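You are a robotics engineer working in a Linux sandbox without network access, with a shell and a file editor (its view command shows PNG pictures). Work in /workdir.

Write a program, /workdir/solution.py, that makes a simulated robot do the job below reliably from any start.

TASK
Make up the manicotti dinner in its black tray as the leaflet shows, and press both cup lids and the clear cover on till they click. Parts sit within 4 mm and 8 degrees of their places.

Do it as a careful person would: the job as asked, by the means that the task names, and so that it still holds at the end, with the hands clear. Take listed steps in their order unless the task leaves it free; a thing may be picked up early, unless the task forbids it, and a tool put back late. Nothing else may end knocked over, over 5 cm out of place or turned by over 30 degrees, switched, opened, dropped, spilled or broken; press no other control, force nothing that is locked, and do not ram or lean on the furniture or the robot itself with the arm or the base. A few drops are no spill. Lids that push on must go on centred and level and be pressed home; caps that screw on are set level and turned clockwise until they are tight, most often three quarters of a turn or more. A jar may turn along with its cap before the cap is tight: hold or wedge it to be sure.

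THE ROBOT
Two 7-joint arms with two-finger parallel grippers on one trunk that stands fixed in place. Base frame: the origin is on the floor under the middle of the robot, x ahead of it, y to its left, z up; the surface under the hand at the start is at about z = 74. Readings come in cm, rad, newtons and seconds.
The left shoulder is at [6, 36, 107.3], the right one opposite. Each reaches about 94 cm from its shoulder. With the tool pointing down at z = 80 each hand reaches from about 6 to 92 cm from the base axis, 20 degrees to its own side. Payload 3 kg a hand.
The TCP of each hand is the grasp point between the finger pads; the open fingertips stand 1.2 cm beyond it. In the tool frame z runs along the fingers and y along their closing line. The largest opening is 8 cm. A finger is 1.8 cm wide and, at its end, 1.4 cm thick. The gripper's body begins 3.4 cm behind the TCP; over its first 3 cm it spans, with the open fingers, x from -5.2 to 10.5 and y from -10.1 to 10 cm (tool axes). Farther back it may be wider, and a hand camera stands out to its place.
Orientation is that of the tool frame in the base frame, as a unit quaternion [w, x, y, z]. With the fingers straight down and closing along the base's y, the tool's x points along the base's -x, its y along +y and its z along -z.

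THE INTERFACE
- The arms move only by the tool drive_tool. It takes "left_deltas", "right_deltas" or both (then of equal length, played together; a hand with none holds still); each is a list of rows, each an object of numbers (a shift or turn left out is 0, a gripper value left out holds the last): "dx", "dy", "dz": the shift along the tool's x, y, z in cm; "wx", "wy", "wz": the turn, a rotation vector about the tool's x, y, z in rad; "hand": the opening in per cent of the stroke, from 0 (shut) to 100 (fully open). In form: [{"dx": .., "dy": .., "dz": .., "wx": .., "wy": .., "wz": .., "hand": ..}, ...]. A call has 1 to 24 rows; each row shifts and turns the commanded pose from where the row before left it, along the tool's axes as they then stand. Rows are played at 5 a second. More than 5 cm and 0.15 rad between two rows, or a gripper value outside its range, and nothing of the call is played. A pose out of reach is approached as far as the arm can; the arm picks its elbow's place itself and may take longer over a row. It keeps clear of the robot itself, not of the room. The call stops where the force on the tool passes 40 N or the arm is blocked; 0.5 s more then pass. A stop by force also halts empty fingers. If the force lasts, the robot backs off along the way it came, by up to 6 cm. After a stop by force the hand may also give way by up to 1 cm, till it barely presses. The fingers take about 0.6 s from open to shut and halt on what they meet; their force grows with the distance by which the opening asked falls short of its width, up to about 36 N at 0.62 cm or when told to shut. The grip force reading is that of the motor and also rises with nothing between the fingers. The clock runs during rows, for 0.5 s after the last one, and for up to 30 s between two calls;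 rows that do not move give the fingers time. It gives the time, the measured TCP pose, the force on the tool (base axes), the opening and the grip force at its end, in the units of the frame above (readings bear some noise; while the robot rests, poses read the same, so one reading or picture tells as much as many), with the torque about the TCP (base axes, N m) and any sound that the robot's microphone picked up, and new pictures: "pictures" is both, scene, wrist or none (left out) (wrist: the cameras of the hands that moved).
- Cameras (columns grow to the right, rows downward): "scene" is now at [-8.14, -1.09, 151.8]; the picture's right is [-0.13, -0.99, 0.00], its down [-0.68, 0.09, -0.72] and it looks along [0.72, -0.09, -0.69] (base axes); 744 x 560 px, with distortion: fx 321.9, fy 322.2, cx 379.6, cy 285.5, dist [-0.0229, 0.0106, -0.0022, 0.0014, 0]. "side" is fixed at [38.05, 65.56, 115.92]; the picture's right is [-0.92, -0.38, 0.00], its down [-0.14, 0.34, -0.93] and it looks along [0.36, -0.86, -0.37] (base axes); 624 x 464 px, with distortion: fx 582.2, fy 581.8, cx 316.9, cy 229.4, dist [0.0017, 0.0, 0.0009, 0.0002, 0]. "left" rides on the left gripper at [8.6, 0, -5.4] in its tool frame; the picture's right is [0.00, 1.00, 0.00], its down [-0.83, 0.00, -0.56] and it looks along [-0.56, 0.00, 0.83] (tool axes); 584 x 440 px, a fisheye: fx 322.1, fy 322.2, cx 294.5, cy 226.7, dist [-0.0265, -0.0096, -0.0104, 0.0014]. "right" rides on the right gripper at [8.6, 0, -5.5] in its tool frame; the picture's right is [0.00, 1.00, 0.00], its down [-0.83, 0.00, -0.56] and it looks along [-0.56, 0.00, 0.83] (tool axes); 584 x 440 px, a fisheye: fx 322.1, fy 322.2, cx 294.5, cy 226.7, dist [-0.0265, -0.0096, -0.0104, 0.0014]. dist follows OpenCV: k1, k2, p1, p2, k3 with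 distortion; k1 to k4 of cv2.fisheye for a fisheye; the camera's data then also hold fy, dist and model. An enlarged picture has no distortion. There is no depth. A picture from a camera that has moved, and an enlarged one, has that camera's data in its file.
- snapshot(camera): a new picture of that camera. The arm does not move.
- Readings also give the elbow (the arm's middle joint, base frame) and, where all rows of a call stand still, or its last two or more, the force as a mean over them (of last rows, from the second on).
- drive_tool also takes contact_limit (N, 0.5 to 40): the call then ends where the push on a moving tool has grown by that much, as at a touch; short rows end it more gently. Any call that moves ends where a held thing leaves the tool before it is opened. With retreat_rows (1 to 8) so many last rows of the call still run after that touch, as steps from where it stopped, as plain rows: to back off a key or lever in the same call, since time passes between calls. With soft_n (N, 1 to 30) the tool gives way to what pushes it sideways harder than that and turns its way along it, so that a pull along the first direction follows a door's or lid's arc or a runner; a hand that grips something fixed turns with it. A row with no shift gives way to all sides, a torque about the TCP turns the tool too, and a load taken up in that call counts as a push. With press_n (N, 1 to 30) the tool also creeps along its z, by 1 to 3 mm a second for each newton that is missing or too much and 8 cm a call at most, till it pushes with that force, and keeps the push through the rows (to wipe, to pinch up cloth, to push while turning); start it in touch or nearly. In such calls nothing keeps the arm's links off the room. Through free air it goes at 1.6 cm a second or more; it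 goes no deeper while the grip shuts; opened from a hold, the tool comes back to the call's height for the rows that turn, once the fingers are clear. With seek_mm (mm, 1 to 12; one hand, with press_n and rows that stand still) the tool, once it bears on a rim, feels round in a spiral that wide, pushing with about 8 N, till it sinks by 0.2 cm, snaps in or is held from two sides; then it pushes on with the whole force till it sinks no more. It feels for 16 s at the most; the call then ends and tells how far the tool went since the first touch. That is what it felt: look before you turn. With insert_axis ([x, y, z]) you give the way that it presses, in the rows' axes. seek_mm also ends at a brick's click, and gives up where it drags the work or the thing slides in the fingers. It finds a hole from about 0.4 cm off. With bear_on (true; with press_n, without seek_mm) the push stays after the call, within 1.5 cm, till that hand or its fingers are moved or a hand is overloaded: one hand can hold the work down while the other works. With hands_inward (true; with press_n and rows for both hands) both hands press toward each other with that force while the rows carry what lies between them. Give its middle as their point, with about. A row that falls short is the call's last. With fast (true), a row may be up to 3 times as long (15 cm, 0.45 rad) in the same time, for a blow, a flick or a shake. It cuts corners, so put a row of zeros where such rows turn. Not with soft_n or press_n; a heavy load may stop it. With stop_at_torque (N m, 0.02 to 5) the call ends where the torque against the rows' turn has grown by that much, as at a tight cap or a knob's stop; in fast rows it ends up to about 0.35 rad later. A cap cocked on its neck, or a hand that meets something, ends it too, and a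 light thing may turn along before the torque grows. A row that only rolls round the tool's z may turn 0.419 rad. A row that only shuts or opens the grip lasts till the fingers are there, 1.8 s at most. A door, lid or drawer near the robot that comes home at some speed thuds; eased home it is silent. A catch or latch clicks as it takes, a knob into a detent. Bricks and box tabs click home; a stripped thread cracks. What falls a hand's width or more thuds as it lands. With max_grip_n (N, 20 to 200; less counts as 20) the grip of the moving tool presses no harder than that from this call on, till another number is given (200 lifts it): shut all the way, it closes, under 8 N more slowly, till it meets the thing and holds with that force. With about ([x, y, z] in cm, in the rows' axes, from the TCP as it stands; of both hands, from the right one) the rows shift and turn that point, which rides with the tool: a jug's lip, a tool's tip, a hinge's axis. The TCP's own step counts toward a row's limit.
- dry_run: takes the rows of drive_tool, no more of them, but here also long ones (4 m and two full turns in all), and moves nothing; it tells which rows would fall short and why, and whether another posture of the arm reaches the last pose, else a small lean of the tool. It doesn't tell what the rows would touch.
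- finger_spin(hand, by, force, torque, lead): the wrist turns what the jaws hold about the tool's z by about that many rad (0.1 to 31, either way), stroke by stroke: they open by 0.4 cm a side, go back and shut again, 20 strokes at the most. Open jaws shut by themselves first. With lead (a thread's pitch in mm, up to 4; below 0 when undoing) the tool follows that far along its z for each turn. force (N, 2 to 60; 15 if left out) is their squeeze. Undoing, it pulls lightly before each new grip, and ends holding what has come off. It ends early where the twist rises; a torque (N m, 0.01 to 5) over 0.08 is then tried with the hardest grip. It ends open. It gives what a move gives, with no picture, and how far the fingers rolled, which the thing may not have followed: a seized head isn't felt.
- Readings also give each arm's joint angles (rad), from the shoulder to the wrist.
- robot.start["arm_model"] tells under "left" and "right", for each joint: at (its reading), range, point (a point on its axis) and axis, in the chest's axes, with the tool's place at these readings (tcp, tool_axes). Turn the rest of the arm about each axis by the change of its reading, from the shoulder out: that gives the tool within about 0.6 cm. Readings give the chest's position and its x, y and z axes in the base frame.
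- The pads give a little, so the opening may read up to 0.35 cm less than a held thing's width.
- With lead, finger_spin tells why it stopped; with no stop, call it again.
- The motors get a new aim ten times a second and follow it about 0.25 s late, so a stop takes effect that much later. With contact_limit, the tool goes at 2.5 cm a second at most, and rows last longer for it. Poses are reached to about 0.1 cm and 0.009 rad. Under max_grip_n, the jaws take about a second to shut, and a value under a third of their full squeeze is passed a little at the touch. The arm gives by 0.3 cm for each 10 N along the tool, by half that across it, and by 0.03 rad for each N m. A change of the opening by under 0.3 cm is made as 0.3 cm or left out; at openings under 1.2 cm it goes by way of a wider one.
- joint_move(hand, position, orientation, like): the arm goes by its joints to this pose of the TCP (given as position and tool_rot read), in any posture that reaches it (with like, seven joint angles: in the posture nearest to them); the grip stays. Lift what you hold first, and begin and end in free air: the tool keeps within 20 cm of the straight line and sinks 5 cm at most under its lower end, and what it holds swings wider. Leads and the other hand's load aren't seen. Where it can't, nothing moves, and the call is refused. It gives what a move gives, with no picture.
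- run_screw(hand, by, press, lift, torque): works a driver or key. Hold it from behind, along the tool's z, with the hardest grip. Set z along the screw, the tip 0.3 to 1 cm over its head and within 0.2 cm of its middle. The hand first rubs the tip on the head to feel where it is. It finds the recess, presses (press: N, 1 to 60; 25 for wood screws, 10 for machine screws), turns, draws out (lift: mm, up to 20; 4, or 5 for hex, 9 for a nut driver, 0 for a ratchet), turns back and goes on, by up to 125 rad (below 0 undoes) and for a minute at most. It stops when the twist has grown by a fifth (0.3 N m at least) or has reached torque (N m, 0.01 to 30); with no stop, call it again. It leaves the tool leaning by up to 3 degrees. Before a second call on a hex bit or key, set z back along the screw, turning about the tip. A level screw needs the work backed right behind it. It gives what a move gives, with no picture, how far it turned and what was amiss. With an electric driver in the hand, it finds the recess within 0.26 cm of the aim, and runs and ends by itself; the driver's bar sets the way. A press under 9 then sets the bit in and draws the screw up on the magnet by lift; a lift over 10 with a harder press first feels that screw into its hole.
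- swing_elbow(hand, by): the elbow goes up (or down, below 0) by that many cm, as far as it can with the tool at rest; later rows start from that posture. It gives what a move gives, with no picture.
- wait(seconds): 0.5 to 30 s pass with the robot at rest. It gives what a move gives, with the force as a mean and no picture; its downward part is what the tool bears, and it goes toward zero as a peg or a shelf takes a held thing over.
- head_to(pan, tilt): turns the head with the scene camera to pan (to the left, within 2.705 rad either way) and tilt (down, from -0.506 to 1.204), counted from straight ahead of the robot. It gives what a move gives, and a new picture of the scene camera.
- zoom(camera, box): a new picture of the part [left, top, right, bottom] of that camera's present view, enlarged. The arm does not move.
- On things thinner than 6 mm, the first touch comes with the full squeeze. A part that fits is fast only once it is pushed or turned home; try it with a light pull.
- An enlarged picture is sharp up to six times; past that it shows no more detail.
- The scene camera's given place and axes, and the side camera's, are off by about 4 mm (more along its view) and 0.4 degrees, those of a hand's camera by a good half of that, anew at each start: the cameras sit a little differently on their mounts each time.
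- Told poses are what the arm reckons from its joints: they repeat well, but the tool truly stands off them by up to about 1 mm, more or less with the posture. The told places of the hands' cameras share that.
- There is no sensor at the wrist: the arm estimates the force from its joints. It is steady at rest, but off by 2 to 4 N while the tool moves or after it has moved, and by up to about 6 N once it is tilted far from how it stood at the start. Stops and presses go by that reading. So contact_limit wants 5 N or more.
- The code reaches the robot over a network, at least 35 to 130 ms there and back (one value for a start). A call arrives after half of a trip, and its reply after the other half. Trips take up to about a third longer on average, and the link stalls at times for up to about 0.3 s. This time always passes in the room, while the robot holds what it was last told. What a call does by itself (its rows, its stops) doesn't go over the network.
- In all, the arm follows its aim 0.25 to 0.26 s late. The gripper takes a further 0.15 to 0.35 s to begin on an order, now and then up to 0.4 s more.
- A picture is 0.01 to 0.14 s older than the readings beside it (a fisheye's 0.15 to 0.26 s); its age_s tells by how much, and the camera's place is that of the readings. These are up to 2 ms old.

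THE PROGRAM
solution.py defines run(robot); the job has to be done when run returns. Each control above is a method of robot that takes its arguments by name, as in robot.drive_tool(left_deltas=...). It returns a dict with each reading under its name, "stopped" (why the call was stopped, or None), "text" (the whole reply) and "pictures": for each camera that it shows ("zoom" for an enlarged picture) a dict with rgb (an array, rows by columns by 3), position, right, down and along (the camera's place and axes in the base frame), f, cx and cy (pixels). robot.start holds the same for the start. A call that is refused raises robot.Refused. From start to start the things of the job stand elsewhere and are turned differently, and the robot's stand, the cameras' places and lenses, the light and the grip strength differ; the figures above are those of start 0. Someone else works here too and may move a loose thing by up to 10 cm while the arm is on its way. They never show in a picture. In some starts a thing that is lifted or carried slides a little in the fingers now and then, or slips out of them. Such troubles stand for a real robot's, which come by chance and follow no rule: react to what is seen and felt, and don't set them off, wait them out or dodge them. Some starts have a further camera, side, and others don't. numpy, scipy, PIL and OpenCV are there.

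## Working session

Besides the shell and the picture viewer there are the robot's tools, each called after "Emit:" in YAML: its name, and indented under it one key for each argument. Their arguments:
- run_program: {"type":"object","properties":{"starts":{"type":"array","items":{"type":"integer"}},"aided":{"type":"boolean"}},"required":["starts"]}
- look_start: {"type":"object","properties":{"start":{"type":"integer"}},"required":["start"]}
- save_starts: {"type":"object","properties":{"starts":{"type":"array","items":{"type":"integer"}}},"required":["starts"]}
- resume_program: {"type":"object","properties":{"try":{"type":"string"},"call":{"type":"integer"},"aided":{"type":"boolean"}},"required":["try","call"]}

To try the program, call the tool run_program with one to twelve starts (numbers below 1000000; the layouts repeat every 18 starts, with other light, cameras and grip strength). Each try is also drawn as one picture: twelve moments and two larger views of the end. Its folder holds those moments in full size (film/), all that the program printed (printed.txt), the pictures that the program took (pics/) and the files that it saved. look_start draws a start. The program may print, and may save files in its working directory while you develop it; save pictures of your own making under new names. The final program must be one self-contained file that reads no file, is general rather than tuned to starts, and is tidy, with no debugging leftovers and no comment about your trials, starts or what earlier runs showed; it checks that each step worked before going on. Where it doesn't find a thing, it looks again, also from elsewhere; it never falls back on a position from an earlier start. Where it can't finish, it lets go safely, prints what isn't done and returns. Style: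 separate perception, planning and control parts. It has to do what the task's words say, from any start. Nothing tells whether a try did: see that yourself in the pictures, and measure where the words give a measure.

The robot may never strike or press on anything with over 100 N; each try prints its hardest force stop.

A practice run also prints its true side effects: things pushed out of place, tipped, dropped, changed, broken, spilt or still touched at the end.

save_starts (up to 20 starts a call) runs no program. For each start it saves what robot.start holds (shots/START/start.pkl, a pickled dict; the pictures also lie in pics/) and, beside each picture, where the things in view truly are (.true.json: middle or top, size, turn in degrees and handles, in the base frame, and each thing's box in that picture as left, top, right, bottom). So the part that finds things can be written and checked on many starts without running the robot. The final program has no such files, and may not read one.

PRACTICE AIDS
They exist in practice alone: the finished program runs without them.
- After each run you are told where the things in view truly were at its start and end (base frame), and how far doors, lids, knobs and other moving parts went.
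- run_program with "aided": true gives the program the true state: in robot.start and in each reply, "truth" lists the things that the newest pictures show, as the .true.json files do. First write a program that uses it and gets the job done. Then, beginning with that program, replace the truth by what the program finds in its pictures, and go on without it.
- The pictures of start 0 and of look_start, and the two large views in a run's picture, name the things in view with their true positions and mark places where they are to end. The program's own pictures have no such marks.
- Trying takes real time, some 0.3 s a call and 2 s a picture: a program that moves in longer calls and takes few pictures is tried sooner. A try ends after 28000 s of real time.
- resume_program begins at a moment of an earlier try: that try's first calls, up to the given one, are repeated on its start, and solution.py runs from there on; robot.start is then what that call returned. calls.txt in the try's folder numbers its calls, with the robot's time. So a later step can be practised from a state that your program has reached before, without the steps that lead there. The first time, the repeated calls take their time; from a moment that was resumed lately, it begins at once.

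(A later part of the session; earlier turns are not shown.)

```bash
cd /workdir; python3 -c "
import json,glob,pickle
for i in range(18):
    th={}
    for f in sorted(glob.glob(f'shots/{i}/pics/*.true.json')):
        for t in json.load(open(f))['things']:
            th[(t['name'],tuple(t['centre']))]=t
    s=pickle.load(open(f'shots/{i}/start.pkl','rb'))
    print('---',i,list(s['pictures']),s['left_position'],s['right_position'],s['left_tool_rot'],s['head pan, tilt'],s['chest position'])
    for k in sorted(th): 
        t=th[k]; print('  ',t['name'],t['centre'],t['size'],t['yaw'],t['foot_top_z'], {a:b for a,b in t.items() if a not in ('name','centre','size','yaw','foot_top_z','box','tilt')} or '')
"; python3 -c "
import cv2,scipy,numpy,PIL;print(cv2.__version__,scipy.__version__,numpy.__version__,PIL.__version__)"; python3 -c "import matplotlib"; python3 -c "import sklearn"; python3 -c "import torch"
```

```text
--- 0 ['scene', 'right', 'left', 'side'] [48.68, 17.35, 100.65] [54.37, -22.92, 105.84] [0.0, 0.0, 1.0, 0.0] [-0.131, 0.763] [-0.02, -0.0, 107.31]
   dinner tray [77.6, -14.0, 75.3] [27.5, 18.0, 2.6] -90.0 [74.0, 76.6] 
   dome cover [71.5, -44.1, 76.6] [28.3, 18.8, 5.3] 6.0 [74.0, 79.3] 
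   frozen cheese manicotti [80.1, 17.7, 76.6] [2.7, 10.0, 2.7] -90.0 [75.2, 77.9] 
   frozen cheese manicotti [80.3, 22.9, 76.6] [2.7, 10.0, 2.7] -89.0 [75.2, 77.9] 
   frozen meatball [68.5, 8.7, 76.9] [3.7, 3.7, 3.4] 8.0 [75.2, 78.6] 
   frozen meatball [69.0, 22.3, 76.9] [3.7, 3.7, 3.4] -92.0 [75.2, 78.6] 
   frozen meatball [69.3, 15.5, 76.9] [3.7, 3.7, 3.4] -42.0 [75.2, 78.6] 
   frozen spinach manicotti [79.7, 7.3, 76.6] [2.7, 10.0, 2.7] -94.0 [75.2, 77.9] 
   frozen spinach manicotti [79.9, 12.5, 76.6] [2.7, 10.0, 2.7] -96.0 [75.2, 77.9] 
   marinara portion cup [60.6, 20.6, 77.0] [5.2, 5.2, 3.6] -92.0 [75.2, 78.8] 
   pesto portion cup [60.2, 11.0, 77.0] [5.2, 5.2, 3.6] -92.0 [75.2, 78.8] 
   portion cup lid [62.2, -15.4, 74.5] [5.8, 5.8, 1.0] -86.0 [74.0, 75.0] 
   portion cup lid [63.3, -24.5, 74.5] [5.8, 5.8, 1.0] -93.0 [74.0, 75.0] 
   prep board [72.2, 15.4, 74.6] [22.0, 32.0, 1.2] -92.0 [74.0, 75.2] 
--- 1 ['scene', 'right', 'left', 'side'] [57.91, 27.84, 106.59] [52.04, -14.88, 104.91] [0.0, 0.001, 1.0, 0.0] [-0.038, 0.77] [0.01, 0.01, 107.31]
   dinner tray [77.6, -14.0, 75.3] [27.5, 18.0, 2.6] -90.0 [74.0, 76.6] 
   dome cover [85.0, -42.8, 76.6] [28.3, 18.8, 5.3] -7.0 [74.0, 79.3] 
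   frozen cheese manicotti [83.8, 17.7, 76.6] [2.7, 10.0, 2.7] -88.0 [75.2, 77.9] 
   frozen cheese manicotti [83.8, 22.9, 76.6] [2.7, 10.0, 2.7] -87.0 [75.2, 77.9] 
   frozen meatball [72.4, 8.4, 76.9] [3.7, 3.7, 3.4] 10.0 [75.2, 78.6] 
   frozen meatball [72.5, 22.0, 76.9] [3.7, 3.7, 3.4] -90.0 [75.2, 78.6] 
   frozen meatball [73.0, 15.2, 76.9] [3.7, 3.7, 3.4] -40.0 [75.2, 78.6] 
   frozen spinach manicotti [83.7, 7.3, 76.6] [2.7, 10.0, 2.7] -92.0 [75.2, 77.9] 
   frozen spinach manicotti [83.7, 12.5, 76.6] [2.7, 10.0, 2.7] -94.0 [75.2, 77.9] 
   marinara portion cup [64.2, 20.0, 77.0] [5.2, 5.2, 3.6] -90.0 [75.2, 78.8] 
   pesto portion cup [64.1, 10.4, 77.0] [5.2, 5.2, 3.6] -90.0 [75.2, 78.8] 
   portion cup lid [62.0, -10.5, 74.5] [5.8, 5.8, 1.0] -107.0 [74.0, 75.0] 
   portion cup lid [63.3, -18.9, 74.5] [5.8, 5.8, 1.0] -83.0 [74.0, 75.0] 
   prep board [75.9, 15.2, 74.6] [22.0, 32.0, 1.2] -90.0 [74.0, 75.2] 
--- 2 ['scene', 'right', 'left', 'side'] [54.4, 29.54, 100.51] [57.92, -17.78, 104.19] [0.001, 0.0, 1.0, 0.0] [-0.194, 0.785] [-0.01, -0.0, 107.3]
   dinner tray [77.6, -14.0, 75.3] [27.5, 18.0, 2.6] -90.0 [74.0, 76.6] 
   dome cover [74.0, -48.4, 76.6] [28.3, 18.8, 5.3] 4.0 [74.0, 79.3] 
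   frozen cheese manicotti [82.8, 28.9, 76.6] [2.7, 10.0, 2.7] -85.0 [75.2, 77.9] 
   frozen cheese manicotti [82.9, 23.7, 76.6] [2.7, 10.0, 2.7] -86.0 [75.2, 77.9] 
   frozen meatball [71.5, 27.6, 76.9] [3.7, 3.7, 3.4] -88.0 [75.2, 78.6] 
   frozen meatball [71.9, 14.0, 76.9] [3.7, 3.7, 3.4] 12.0 [75.2, 78.6] 
   frozen meatball [72.3, 20.8, 76.9] [3.7, 3.7, 3.4] -38.0 [75.2, 78.6] 
   frozen spinach manicotti [83.1, 18.6, 76.6] [2.7, 10.0, 2.7] -92.0 [75.2, 77.9] 
   frozen spinach manicotti [83.2, 13.4, 76.6] [2.7, 10.0, 2.7] -90.0 [75.2, 77.9] 
   marinara portion cup [63.3, 25.4, 77.0] [5.2, 5.2, 3.6] -88.0 [75.2, 78.8] 
   pesto portion cup [63.6, 15.8, 77.0] [5.2, 5.2, 3.6] -88.0 [75.2, 78.8] 
   portion cup lid [61.8, -28.0, 74.5] [5.8, 5.8, 1.0] -75.0 [74.0, 75.0] 
   portion cup lid [62.3, -11.5, 74.5] [5.8, 5.8, 1.0] -101.0 [74.0, 75.0] 
   prep board [75.2, 20.9, 74.6] [22.0, 32.0, 1.2] -88.0 [74.0, 75.2] 
--- 3 ['scene', 'right', 'left', 'side'] [50.15, 20.21, 104.38] [57.11, -21.03, 100.28] [-0.001, 0.001, 1.0, 0.0] [-0.211, 0.778] [0.0, -0.01, 107.29]
   dinner tray [77.6, -14.0, 75.3] [27.5, 18.0, 2.6] -90.0 [74.0, 76.6] 
   dome cover [71.1, -43.7, 76.6] [28.3, 18.8, 5.3] -8.0 [74.0, 79.3] 
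   frozen cheese manicotti [82.4, 17.1, 76.6] [2.7, 10.0, 2.7] -100.0 [75.2, 77.9] 
   frozen cheese manicotti [83.4, 22.2, 76.6] [2.7, 10.0, 2.7] -99.0 [75.2, 77.9] 
   frozen meatball [69.4, 10.1, 76.9] [3.7, 3.7, 3.4] -2.0 [75.2, 78.6] 
   frozen meatball [71.4, 16.7, 76.9] [3.7, 3.7, 3.4] -52.0 [75.2, 78.6] 
   frozen meatball [72.2, 23.4, 76.9] [3.7, 3.7, 3.4] -102.0 [75.2, 78.6] 
   frozen spinach manicotti [80.3, 6.9, 76.6] [2.7, 10.0, 2.7] -104.0 [75.2, 77.9] 
   frozen spinach manicotti [81.4, 12.0, 76.6] [2.7, 10.0, 2.7] -106.0 [75.2, 77.9] 
   marinara portion cup [63.6, 23.1, 77.0] [5.2, 5.2, 3.6] -102.0 [75.2, 78.8] 
   pesto portion cup [61.7, 13.7, 77.0] [5.2, 5.2, 3.6] -102.0 [75.2, 78.8] 
   portion cup lid [60.6, -10.1, 74.5] [5.8, 5.8, 1.0] -86.0 [74.0, 75.0] 
   portion cup lid [61.9, -24.0, 74.5] [5.8, 5.8, 1.0] -78.0 [74.0, 75.0] 
   prep board [74.2, 16.1, 74.6] [22.0, 32.0, 1.2] -102.0 [74.0, 75.2] 
--- 4 ['scene', 'right', 'left', 'side'] [60.48, 33.48, 99.62] [55.83, -19.58, 99.29] [0.0, 0.001, 1.0, 0.0] [0.007, 0.799] [0.01, 0.0, 107.29]
   dinner tray [77.6, -14.0, 75.3] [27.5, 18.0, 2.6] -90.0 [74.0, 76.6] 
   dome cover [74.9, -48.6, 76.6] [28.3, 18.8, 5.3] -20.0 [74.0, 79.3] 
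   frozen cheese manicotti [80.0, 21.7, 76.6] [2.7, 10.0, 2.7] -90.0 [75.2, 77.9] 
   frozen cheese manicotti [80.1, 26.9, 76.6] [2.7, 10.0, 2.7] -89.0 [75.2, 77.9] 
   frozen meatball [68.4, 12.7, 76.9] [3.7, 3.7, 3.4] 8.0 [75.2, 78.6] 
   frozen meatball [68.8, 26.2, 76.9] [3.7, 3.7, 3.4] -92.0 [75.2, 78.6] 
   frozen meatball [69.2, 19.4, 76.9] [3.7, 3.7, 3.4] -42.0 [75.2, 78.6] 
   frozen spinach manicotti [79.6, 11.3, 76.6] [2.7, 10.0, 2.7] -94.0 [75.2, 77.9] 
   frozen spinach manicotti [79.8, 16.5, 76.6] [2.7, 10.0, 2.7] -96.0 [75.2, 77.9] 
   marinara portion cup [60.4, 24.5, 77.0] [5.2, 5.2, 3.6] -92.0 [75.2, 78.8] 
   pesto portion cup [60.1, 14.9, 77.0] [5.2, 5.2, 3.6] -92.0 [75.2, 78.8] 
   portion cup lid [62.0, -26.3, 74.5] [5.8, 5.8, 1.0] -123.0 [74.0, 75.0] 
   portion cup lid [63.2, -8.7, 74.5] [5.8, 5.8, 1.0] -89.0 [74.0, 75.0] 
   prep board [72.1, 19.3, 74.6] [22.0, 32.0, 1.2] -92.0 [74.0, 75.2] 
--- 5 ['scene', 'right', 'left', 'side'] [61.38, 28.55, 100.79] [61.3, -24.51, 100.33] [0.001, -0.001, 1.0, 0.0] [-0.093, 0.775] [0.01, -0.01, 107.31]
   dinner tray [77.6, -14.0, 75.3] [27.5, 18.0, 2.6] -90.0 [74.0, 76.6] 
   dome cover [77.4, -46.1, 76.6] [28.3, 18.8, 5.3] 3.0 [74.0, 79.3] 
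   frozen cheese manicotti [84.8, 27.8, 76.6] [2.7, 10.0, 2.7] -79.0 [75.2, 77.9] 
   frozen cheese manicotti [85.5, 22.7, 76.6] [2.7, 10.0, 2.7] -80.0 [75.2, 77.9] 
   frozen meatball [73.7, 25.2, 76.9] [3.7, 3.7, 3.4] -82.0 [75.2, 78.6] 
   frozen meatball [75.3, 18.6, 76.9] [3.7, 3.7, 3.4] -32.0 [75.2, 78.6] 
   frozen meatball [75.7, 11.8, 76.9] [3.7, 3.7, 3.4] 18.0 [75.2, 78.6] 
   frozen spinach manicotti [86.2, 17.6, 76.6] [2.7, 10.0, 2.7] -86.0 [75.2, 77.9] 
   frozen spinach manicotti [87.0, 12.4, 76.6] [2.7, 10.0, 2.7] -84.0 [75.2, 77.9] 
   marinara portion cup [65.8, 22.1, 77.0] [5.2, 5.2, 3.6] -82.0 [75.2, 78.8] 
   pesto portion cup [67.2, 12.6, 77.0] [5.2, 5.2, 3.6] -82.0 [75.2, 78.8] 
   portion cup lid [59.5, -7.6, 74.5] [5.8, 5.8, 1.0] -93.0 [74.0, 75.0] 
   portion cup lid [61.6, -27.2, 74.5] [5.8, 5.8, 1.0] -119.0 [74.0, 75.0] 
   prep board [78.2, 19.0, 74.6] [22.0, 32.0, 1.2] -82.0 [74.0, 75.2] 
--- 6 ['scene', 'right', 'left', 'side'] [47.52, 26.4, 103.92] [51.68, -15.31, 107.68] [0.0, 0.0, 1.0, 0.0] [-0.059, 0.592] [0.0, 0.01, 107.3]
   dinner tray [77.6, -14.0, 75.3] [27.5, 18.0, 2.6] -90.0 [74.0, 76.6] 
   dome cover [73.0, -44.9, 76.6] [28.3, 18.8, 5.3] -7.0 [74.0, 79.3] 
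   frozen cheese manicotti [83.0, 29.9, 76.6] [2.7, 10.0, 2.7] -71.0 [75.2, 77.9] 
   frozen cheese manicotti [84.4, 24.9, 76.6] [2.7, 10.0, 2.7] -72.0 [75.2, 77.9] 
   frozen meatball [72.4, 25.9, 76.9] [3.7, 3.7, 3.4] -74.0 [75.2, 78.6] 
   frozen meatball [74.8, 19.5, 76.9] [3.7, 3.7, 3.4] -24.0 [75.2, 78.6] 
   frozen meatball [76.1, 12.8, 76.9] [3.7, 3.7, 3.4] 26.0 [75.2, 78.6] 
   frozen spinach manicotti [85.8, 19.9, 76.6] [2.7, 10.0, 2.7] -78.0 [75.2, 77.9] 
   frozen spinach manicotti [87.2, 14.9, 76.6] [2.7, 10.0, 2.7] -76.0 [75.2, 77.9] 
   marinara portion cup [64.9, 21.7, 77.0] [5.2, 5.2, 3.6] -74.0 [75.2, 78.8] 
   pesto portion cup [67.5, 12.5, 77.0] [5.2, 5.2, 3.6] -74.0 [75.2, 78.8] 
   portion cup lid [60.8, -7.1, 74.5] [5.8, 5.8, 1.0] -60.0 [74.0, 75.0] 
   portion cup lid [62.3, -24.0, 74.5] [5.8, 5.8, 1.0] -92.0 [74.0, 75.0] 
   prep board [77.6, 20.3, 74.6] [22.0, 32.0, 1.2] -74.0 [74.0, 75.2] 
--- 7 ['scene', 'right', 'left', 'side'] [50.12, 24.73, 100.85] [57.0, -24.37, 99.9] [0.0, 0.0, 1.0, 0.0] [-0.051, 0.77] [-0.0, 0.01, 107.3]
   dinner tray [77.6, -14.0, 75.3] [27.5, 18.0, 2.6] -90.0 [74.0, 76.6] 
   dome cover [80.0, -47.3, 76.6] [28.3, 18.8, 5.3] 21.0 [74.0, 79.3] 
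   frozen cheese manicotti [81.4, 19.3, 76.6] [2.7, 10.0, 2.7] -96.0 [75.2, 77.9] 
   frozen cheese manicotti [82.1, 24.4, 76.6] [2.7, 10.0, 2.7] -95.0 [75.2, 77.9] 
   frozen meatball [68.9, 11.6, 76.9] [3.7, 3.7, 3.4] 2.0 [75.2, 78.6] 
   frozen meatball [70.4, 18.2, 76.9] [3.7, 3.7, 3.4] -48.0 [75.2, 78.6] 
   frozen meatball [70.8, 25.1, 76.9] [3.7, 3.7, 3.4] -98.0 [75.2, 78.6] 
   frozen spinach manicotti [79.9, 9.0, 76.6] [2.7, 10.0, 2.7] -100.0 [75.2, 77.9] 
   frozen spinach manicotti [80.6, 14.1, 76.6] [2.7, 10.0, 2.7] -102.0 [75.2, 77.9] 
   marinara portion cup [62.3, 24.3, 77.0] [5.2, 5.2, 3.6] -98.0 [75.2, 78.8] 
   pesto portion cup [60.9, 14.8, 77.0] [5.2, 5.2, 3.6] -98.0 [75.2, 78.8] 
   portion cup lid [61.1, -13.9, 74.5] [5.8, 5.8, 1.0] -80.0 [74.0, 75.0] 
   portion cup lid [61.8, -25.3, 74.5] [5.8, 5.8, 1.0] -88.0 [74.0, 75.0] 
   prep board [73.3, 17.8, 74.6] [22.0, 32.0, 1.2] -98.0 [74.0, 75.2] 
--- 8 ['scene', 'right', 'left', 'side'] [54.18, 22.41, 103.94] [49.93, -12.75, 103.78] [0.0, 0.001, 1.0, 0.0] [-0.096, 0.635] [-0.01, 0.01, 107.3]
   dinner tray [77.6, -14.0, 75.3] [27.5, 18.0, 2.6] -90.0 [74.0, 76.6] 
   dome cover [81.8, -45.7, 76.6] [28.3, 18.8, 5.3] 13.0 [74.0, 79.3] 
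   frozen cheese manicotti [81.8, 21.2, 76.6] [2.7, 10.0, 2.7] -90.0 [75.2, 77.9] 
   frozen cheese manicotti [82.0, 26.4, 76.6] [2.7, 10.0, 2.7] -89.0 [75.2, 77.9] 
   frozen meatball [70.3, 12.1, 76.9] [3.7, 3.7, 3.4] 8.0 [75.2, 78.6] 
   frozen meatball [70.7, 25.7, 76.9] [3.7, 3.7, 3.4] -92.0 [75.2, 78.6] 
   frozen meatball [71.1, 18.9, 76.9] [3.7, 3.7, 3.4] -42.0 [75.2, 78.6] 
   frozen spinach manicotti [81.5, 10.8, 76.6] [2.7, 10.0, 2.7] -94.0 [75.2, 77.9] 
   frozen spinach manicotti [81.7, 16.0, 76.6] [2.7, 10.0, 2.7] -96.0 [75.2, 77.9] 
   marinara portion cup [62.3, 23.9, 77.0] [5.2, 5.2, 3.6] -92.0 [75.2, 78.8] 
   pesto portion cup [62.0, 14.3, 77.0] [5.2, 5.2, 3.6] -92.0 [75.2, 78.8] 
   portion cup lid [60.8, -25.0, 74.5] [5.8, 5.8, 1.0] -97.0 [74.0, 75.0] 
   portion cup lid [61.8, -14.4, 74.5] [5.8, 5.8, 1.0] -97.0 [74.0, 75.0] 
   prep board [74.0, 18.8, 74.6] [22.0, 32.0, 1.2] -92.0 [74.0, 75.2] 
--- 9 ['scene', 'right', 'left', 'side'] [59.76, 30.83, 107.86] [62.13, -23.36, 102.82] [0.0, 0.0, 1.0, 0.0] [-0.024, 0.756] [-0.0, 0.0, 107.3]
   dinner tray [77.6, -14.0, 75.3] [27.5, 18.0, 2.6] -90.0 [74.0, 76.6] 
   dome cover [79.7, -48.9, 76.6] [28.3, 18.8, 5.3] -14.0 [74.0, 79.3] 
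   frozen cheese manicotti [83.8, 26.0, 76.6] [2.7, 10.0, 2.7] -86.0 [75.2, 77.9] 
   frozen cheese manicotti [84.0, 20.8, 76.6] [2.7, 10.0, 2.7] -87.0 [75.2, 77.9] 
   frozen meatball [72.6, 24.7, 76.9] [3.7, 3.7, 3.4] -89.0 [75.2, 78.6] 
   frozen meatball [72.9, 11.1, 76.9] [3.7, 3.7, 3.4] 11.0 [75.2, 78.6] 
   frozen meatball [73.3, 17.9, 76.9] [3.7, 3.7, 3.4] -39.0 [75.2, 78.6] 
   frozen spinach manicotti [84.1, 15.6, 76.6] [2.7, 10.0, 2.7] -93.0 [75.2, 77.9] 
   frozen spinach manicotti [84.2, 10.4, 76.6] [2.7, 10.0, 2.7] -91.0 [75.2, 77.9] 
   marinara portion cup [64.3, 22.5, 77.0] [5.2, 5.2, 3.6] -89.0 [75.2, 78.8] 
   pesto portion cup [64.6, 12.9, 77.0] [5.2, 5.2, 3.6] -89.0 [75.2, 78.8] 
   portion cup lid [60.9, -10.0, 74.5] [5.8, 5.8, 1.0] -103.0 [74.0, 75.0] 
   portion cup lid [61.5, -26.0, 74.5] [5.8, 5.8, 1.0] -69.0 [74.0, 75.0] 
   prep board [76.2, 18.0, 74.6] [22.0, 32.0, 1.2] -89.0 [74.0, 75.2] 
--- 10 ['scene', 'right', 'left', 'side'] [61.35, 32.49, 105.7] [63.78, -19.14, 98.67] [0.0, 0.0, 1.0, 0.0] [-0.089, 0.75] [0.01, -0.0, 107.3]
   dinner tray [77.6, -14.0, 75.3] [27.5, 18.0, 2.6] -90.0 [74.0, 76.6] 
   dome cover [80.9, -48.5, 76.6] [28.3, 18.8, 5.3] -11.0 [74.0, 79.3] 
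   frozen cheese manicotti [83.1, 16.9, 76.6] [2.7, 10.0, 2.7] -88.0 [75.2, 77.9] 
   frozen cheese manicotti [83.1, 22.1, 76.6] [2.7, 10.0, 2.7] -87.0 [75.2, 77.9] 
   frozen meatball [71.8, 21.0, 76.9] [3.7, 3.7, 3.4] -90.0 [75.2, 78.6] 
   frozen meatball [71.9, 7.4, 76.9] [3.7, 3.7, 3.4] 10.0 [75.2, 78.6] 
   frozen meatball [72.4, 14.2, 76.9] [3.7, 3.7, 3.4] -40.0 [75.2, 78.6] 
   frozen spinach manicotti [83.1, 11.7, 76.6] [2.7, 10.0, 2.7] -94.0 [75.2, 77.9] 
   frozen spinach manicotti [83.2, 6.5, 76.6] [2.7, 10.0, 2.7] -92.0 [75.2, 77.9] 
   marinara portion cup [63.5, 18.9, 77.0] [5.2, 5.2, 3.6] -90.0 [75.2, 78.8] 
   pesto portion cup [63.6, 9.3, 77.0] [5.2, 5.2, 3.6] -90.0 [75.2, 78.8] 
   portion cup lid [59.8, -26.8, 74.5] [5.8, 5.8, 1.0] -107.0 [74.0, 75.0] 
   portion cup lid [60.7, -18.1, 74.5] [5.8, 5.8, 1.0] -93.0 [74.0, 75.0] 
   prep board [75.3, 14.2, 74.6] [22.0, 32.0, 1.2] -90.0 [74.0, 75.2] 
--- 11 ['scene', 'right', 'left', 'side'] [55.66, 23.12, 99.08] [62.9, -27.49, 102.81] [-0.001, 0.0, 1.0, 0.0] [-0.07, 0.763] [-0.02, -0.01, 107.3]
   dinner tray [77.6, -14.0, 75.3] [27.5, 18.0, 2.6] -90.0 [74.0, 76.6] 
   dome cover [82.3, -42.9, 76.6] [28.3, 18.8, 5.3] -4.0 [74.0, 79.3] 
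   frozen cheese manicotti [82.2, 25.9, 76.6] [2.7, 10.0, 2.7] -84.0 [75.2, 77.9] 
   frozen cheese manicotti [82.4, 20.7, 76.6] [2.7, 10.0, 2.7] -85.0 [75.2, 77.9] 
   frozen meatball [70.9, 24.4, 76.9] [3.7, 3.7, 3.4] -87.0 [75.2, 78.6] 
   frozen meatball [71.5, 10.8, 76.9] [3.7, 3.7, 3.4] 13.0 [75.2, 78.6] 
   frozen meatball [71.8, 17.6, 76.9] [3.7, 3.7, 3.4] -37.0 [75.2, 78.6] 
   frozen spinach manicotti [82.7, 15.5, 76.6] [2.7, 10.0, 2.7] -91.0 [75.2, 77.9] 
   frozen spinach manicotti [82.9, 10.3, 76.6] [2.7, 10.0, 2.7] -89.0 [75.2, 77.9] 
   marinara portion cup [62.7, 22.0, 77.0] [5.2, 5.2, 3.6] -87.0 [75.2, 78.8] 
   pesto portion cup [63.2, 12.4, 77.0] [5.2, 5.2, 3.6] -87.0 [75.2, 78.8] 
   portion cup lid [60.3, -30.9, 74.5] [5.8, 5.8, 1.0] -58.0 [74.0, 75.0] 
   portion cup lid [62.1, -10.9, 74.5] [5.8, 5.8, 1.0] -76.0 [74.0, 75.0] 
   prep board [74.7, 17.7, 74.6] [22.0, 32.0, 1.2] -87.0 [74.0, 75.2] 
--- 12 ['scene', 'right', 'left', 'side'] [54.26, 23.39, 105.06] [48.53, -16.61, 102.95] [0.0, -0.001, 1.0, 0.0] [-0.171, 0.757] [-0.02, -0.0, 107.29]
   dinner tray [77.6, -14.0, 75.3] [27.5, 18.0, 2.6] -90.0 [74.0, 76.6] 
   dome cover [73.5, -47.7, 76.6] [28.3, 18.8, 5.3] 9.0 [74.0, 79.3] 
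   frozen cheese manicotti [84.8, 29.6, 76.6] [2.7, 10.0, 2.7] -78.0 [75.2, 77.9] 
   frozen cheese manicotti [85.5, 24.5, 76.6] [2.7, 10.0, 2.7] -79.0 [75.2, 77.9] 
   frozen meatball [73.7, 26.9, 76.9] [3.7, 3.7, 3.4] -81.0 [75.2, 78.6] 
   frozen meatball [75.4, 20.3, 76.9] [3.7, 3.7, 3.4] -31.0 [75.2, 78.6] 
   frozen meatball [75.8, 13.5, 76.9] [3.7, 3.7, 3.4] 19.0 [75.2, 78.6] 
   frozen spinach manicotti [86.3, 19.3, 76.6] [2.7, 10.0, 2.7] -85.0 [75.2, 77.9] 
   frozen spinach manicotti [87.1, 14.2, 76.6] [2.7, 10.0, 2.7] -83.0 [75.2, 77.9] 
   marinara portion cup [65.8, 23.7, 77.0] [5.2, 5.2, 3.6] -81.0 [75.2, 78.8] 
   pesto portion cup [67.3, 14.2, 77.0] [5.2, 5.2, 3.6] -81.0 [75.2, 78.8] 
   portion cup lid [61.2, -18.2, 74.5] [5.8, 5.8, 1.0] -105.0 [74.0, 75.0] 
   portion cup lid [61.9, -9.5, 74.5] [5.8, 5.8, 1.0] -76.0 [74.0, 75.0] 
   prep board [78.2, 20.7, 74.6] [22.0, 32.0, 1.2] -81.0 [74.0, 75.2] 
--- 13 ['scene', 'right', 'left', 'side'] [53.76, 30.05, 105.53] [56.31, -17.73, 99.32] [0.0, 0.0, 1.0, 0.0] [-0.098, 0.778] [0.0, 0.02, 107.3]
   dinner tray [77.6, -14.0, 75.3] [27.5, 18.0, 2.6] -90.0 [74.0, 76.6] 
   dome cover [84.0, -42.6, 76.6] [28.3, 18.8, 5.3] -11.0 [74.0, 79.3] 
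   frozen cheese manicotti [82.6, 18.9, 76.6] [2.7, 10.0, 2.7] -99.0 [75.2, 77.9] 
   frozen cheese manicotti [83.6, 24.0, 76.6] [2.7, 10.0, 2.7] -98.0 [75.2, 77.9] 
   frozen meatball [69.7, 12.0, 76.9] [3.7, 3.7, 3.4] -1.0 [75.2, 78.6] 
   frozen meatball [71.6, 18.5, 76.9] [3.7, 3.7, 3.4] -51.0 [75.2, 78.6] 
   frozen meatball [72.4, 25.3, 76.9] [3.7, 3.7, 3.4] -101.0 [75.2, 78.6] 
   frozen spinach manicotti [80.5, 8.7, 76.6] [2.7, 10.0, 2.7] -103.0 [75.2, 77.9] 
   frozen spinach manicotti [81.6, 13.8, 76.6] [2.7, 10.0, 2.7] -105.0 [75.2, 77.9] 
   marinara portion cup [63.8, 25.0, 77.0] [5.2, 5.2, 3.6] -101.0 [75.2, 78.8] 
   pesto portion cup [61.9, 15.6, 77.0] [5.2, 5.2, 3.6] -101.0 [75.2, 78.8] 
   portion cup lid [61.4, -29.2, 74.5] [5.8, 5.8, 1.0] -83.0 [74.0, 75.0] 
   portion cup lid [61.4, -17.5, 74.5] [5.8, 5.8, 1.0] -86.0 [74.0, 75.0] 
   prep board [74.4, 17.9, 74.6] [22.0, 32.0, 1.2] -101.0 [74.0, 75.2] 
--- 14 ['scene', 'right', 'left', 'side'] [50.17, 20.11, 98.13] [52.11, -26.07, 101.81] [0.0, 0.001, 1.0, -0.001] [-0.239, 0.805] [0.0, 0.02, 107.3]
   dinner tray [77.6, -14.0, 75.3] [27.5, 18.0, 2.6] -90.0 [74.0, 76.6] 
   dome cover [72.9, -48.1, 76.6] [28.3, 18.8, 5.3] -10.0 [74.0, 79.3] 
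   frozen cheese manicotti [79.9, 21.8, 76.6] [2.7, 10.0, 2.7] -86.0 [75.2, 77.9] 
   frozen cheese manicotti [80.1, 16.6, 76.6] [2.7, 10.0, 2.7] -87.0 [75.2, 77.9] 
   frozen meatball [68.7, 20.5, 76.9] [3.7, 3.7, 3.4] -89.0 [75.2, 78.6] 
   frozen meatball [69.0, 6.9, 76.9] [3.7, 3.7, 3.4] 11.0 [75.2, 78.6] 
   frozen meatball [69.4, 13.8, 76.9] [3.7, 3.7, 3.4] -39.0 [75.2, 78.6] 
   frozen spinach manicotti [80.2, 11.4, 76.6] [2.7, 10.0, 2.7] -93.0 [75.2, 77.9] 
   frozen spinach manicotti [80.3, 6.2, 76.6] [2.7, 10.0, 2.7] -91.0 [75.2, 77.9] 
   marinara portion cup [60.4, 18.3, 77.0] [5.2, 5.2, 3.6] -89.0 [75.2, 78.8] 
   pesto portion cup [60.7, 8.7, 77.0] [5.2, 5.2, 3.6] -89.0 [75.2, 78.8] 
   portion cup lid [60.3, -17.7, 74.5] [5.8, 5.8, 1.0] -81.0 [74.0, 75.0] 
   portion cup lid [61.9, -27.4, 74.5] [5.8, 5.8, 1.0] -94.0 [74.0, 75.0] 
   prep board [72.3, 13.8, 74.6] [22.0, 32.0, 1.2] -89.0 [74.0, 75.2] 
--- 15 ['scene', 'right', 'left', 'side'] [53.31, 26.73, 101.64] [57.0, -25.36, 104.64] [0.0, 0.0, 1.0, 0.0] [-0.089, 0.764] [0.01, -0.0, 107.31]
   dinner tray [77.6, -14.0, 75.3] [27.5, 18.0, 2.6] -90.0 [74.0, 76.6] 
   dome cover [83.4, -45.9, 76.6] [28.3, 18.8, 5.3] 5.0 [74.0, 79.3] 
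   frozen cheese manicotti [84.6, 28.6, 76.6] [2.7, 10.0, 2.7] -74.0 [75.2, 77.9] 
   frozen cheese manicotti [85.8, 23.5, 76.6] [2.7, 10.0, 2.7] -75.0 [75.2, 77.9] 
   frozen meatball [73.8, 25.1, 76.9] [3.7, 3.7, 3.4] -77.0 [75.2, 78.6] 
   frozen meatball [75.9, 18.6, 76.9] [3.7, 3.7, 3.4] -27.0 [75.2, 78.6] 
   frozen meatball [76.8, 11.9, 76.9] [3.7, 3.7, 3.4] 23.0 [75.2, 78.6] 
   frozen spinach manicotti [86.9, 18.5, 76.6] [2.7, 10.0, 2.7] -81.0 [75.2, 77.9] 
   frozen spinach manicotti [88.1, 13.4, 76.6] [2.7, 10.0, 2.7] -79.0 [75.2, 77.9] 
   marinara portion cup [66.2, 21.4, 77.0] [5.2, 5.2, 3.6] -77.0 [75.2, 78.8] 
   pesto portion cup [68.3, 12.0, 77.0] [5.2, 5.2, 3.6] -77.0 [75.2, 78.8] 
   portion cup lid [61.3, -8.9, 74.5] [5.8, 5.8, 1.0] -67.0 [74.0, 75.0] 
   portion cup lid [62.8, -28.0, 74.5] [5.8, 5.8, 1.0] -90.0 [74.0, 75.0] 
   prep board [78.8, 19.3, 74.6] [22.0, 32.0, 1.2] -77.0 [74.0, 75.2] 
--- 16 ['scene', 'right', 'left', 'side'] [46.77, 22.9, 106.72] [62.88, -19.93, 106.64] [0.0, 0.001, 1.0, 0.0] [-0.155, 0.764] [-0.01, -0.0, 107.31]
   dinner tray [77.6, -14.0, 75.3] [27.5, 18.0, 2.6] -90.0 [74.0, 76.6] 
   dome cover [76.4, -42.8, 76.6] [28.3, 18.8, 5.3] 4.0 [74.0, 79.3] 
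   frozen cheese manicotti [85.2, 22.0, 76.6] [2.7, 10.0, 2.7] -97.0 [75.2, 77.9] 
   frozen cheese manicotti [86.0, 27.2, 76.6] [2.7, 10.0, 2.7] -96.0 [75.2, 77.9] 
   frozen meatball [72.7, 14.4, 76.9] [3.7, 3.7, 3.4] 1.0 [75.2, 78.6] 
   frozen meatball [74.3, 21.1, 76.9] [3.7, 3.7, 3.4] -49.0 [75.2, 78.6] 
   frozen meatball [74.7, 27.9, 76.9] [3.7, 3.7, 3.4] -99.0 [75.2, 78.6] 
   frozen spinach manicotti [83.7, 11.8, 76.6] [2.7, 10.0, 2.7] -101.0 [75.2, 77.9] 
   frozen spinach manicotti [84.5, 16.9, 76.6] [2.7, 10.0, 2.7] -103.0 [75.2, 77.9] 
   marinara portion cup [66.2, 27.1, 77.0] [5.2, 5.2, 3.6] -99.0 [75.2, 78.8] 
   pesto portion cup [64.8, 17.7, 77.0] [5.2, 5.2, 3.6] -99.0 [75.2, 78.8] 
   portion cup lid [60.3, -23.2, 74.5] [5.8, 5.8, 1.0] -124.0 [74.0, 75.0] 
   portion cup lid [60.4, -14.0, 74.5] [5.8, 5.8, 1.0] -76.0 [74.0, 75.0] 
   prep board [77.1, 20.6, 74.6] [22.0, 32.0, 1.2] -99.0 [74.0, 75.2] 
--- 17 ['scene', 'right', 'left', 'side'] [53.32, 26.98, 105.61] [49.13, -22.01, 107.24] [0.0, 0.0, 1.0, 0.0] [-0.026, 0.757] [-0.01, -0.01, 107.3]
   dinner tray [77.6, -14.0, 75.3] [27.5, 18.0, 2.6] -90.0 [74.0, 76.6] 
   dome cover [77.8, -46.0, 76.6] [28.3, 18.8, 5.3] -1.0 [74.0, 79.3] 
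   frozen cheese manicotti [82.0, 28.7, 76.6] [2.7, 10.0, 2.7] -69.0 [75.2, 77.9] 
   frozen cheese manicotti [83.6, 23.8, 76.6] [2.7, 10.0, 2.7] -70.0 [75.2, 77.9] 
   frozen meatball [71.6, 24.2, 76.9] [3.7, 3.7, 3.4] -72.0 [75.2, 78.6] 
   frozen meatball [74.3, 18.0, 76.9] [3.7, 3.7, 3.4] -22.0 [75.2, 78.6] 
   frozen meatball [75.8, 11.3, 76.9] [3.7, 3.7, 3.4] 28.0 [75.2, 78.6] 
   frozen spinach manicotti [85.2, 18.8, 76.6] [2.7, 10.0, 2.7] -76.0 [75.2, 77.9] 
   frozen spinach manicotti [86.9, 13.9, 76.6] [2.7, 10.0, 2.7] -74.0 [75.2, 77.9] 
   marinara portion cup [64.3, 19.7, 77.0] [5.2, 5.2, 3.6] -72.0 [75.2, 78.8] 
   pesto portion cup [67.3, 10.6, 77.0] [5.2, 5.2, 3.6] -72.0 [75.2, 78.8] 
   portion cup lid [60.7, -28.5, 74.5] [5.8, 5.8, 1.0] -106.0 [74.0, 75.0] 
   portion cup lid [61.9, -17.6, 74.5] [5.8, 5.8, 1.0] -125.0 [74.0, 75.0] 
   prep board [77.0, 18.9, 74.6] [22.0, 32.0, 1.2] -72.0 [74.0, 75.2] 
4.12.0 1.16.1 2.3.5 12.3.0Traceback (most recent call last):
  File "<string>", line 1, in <module>
    import matplotlib
ModuleNotFoundError: No module named 'matplotlib'
Traceback (most recent call last):
  File "<string>", line 1, in <module>
    import sklearn
ModuleNotFoundError: No module named 'sklearn'
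Traceback (most recent call last):
  File "<string>", line 1, in <module>
    import torch
ModuleNotFoundError: No module named 'torch'
```

```bash
cd /workdir; mkdir -p v; python3 -c "
import cv2,numpy as np
ims=[cv2.imread(f'shots/{i}/pics/000_scene.png') for i in range(18)]
print([i.shape for i in ims])
for j in range(2):
    a=[cv2.resize(im,(620,467),interpolation=cv2.INTER_AREA) for im in ims[j*9:j*9+9]]
    cv2.imwrite(f'v/scenes{j}.png',np.vstack([np.hstack(a[k*3:k*3+3]) for k in range(3)]))
"
```

```text
[(560, 744, 3), (560, 744, 3), (560, 744, 3), (560, 744, 3), (560, 744, 3), (560, 744, 3), (560, 744, 3), (560, 744, 3), (560, 744, 3), (560, 744, 3), (560, 744, 3), (560, 744, 3), (560, 744, 3), (560, 744, 3), (560, 744, 3), (560, 744, 3), (560, 744, 3), (560, 744, 3)]
```

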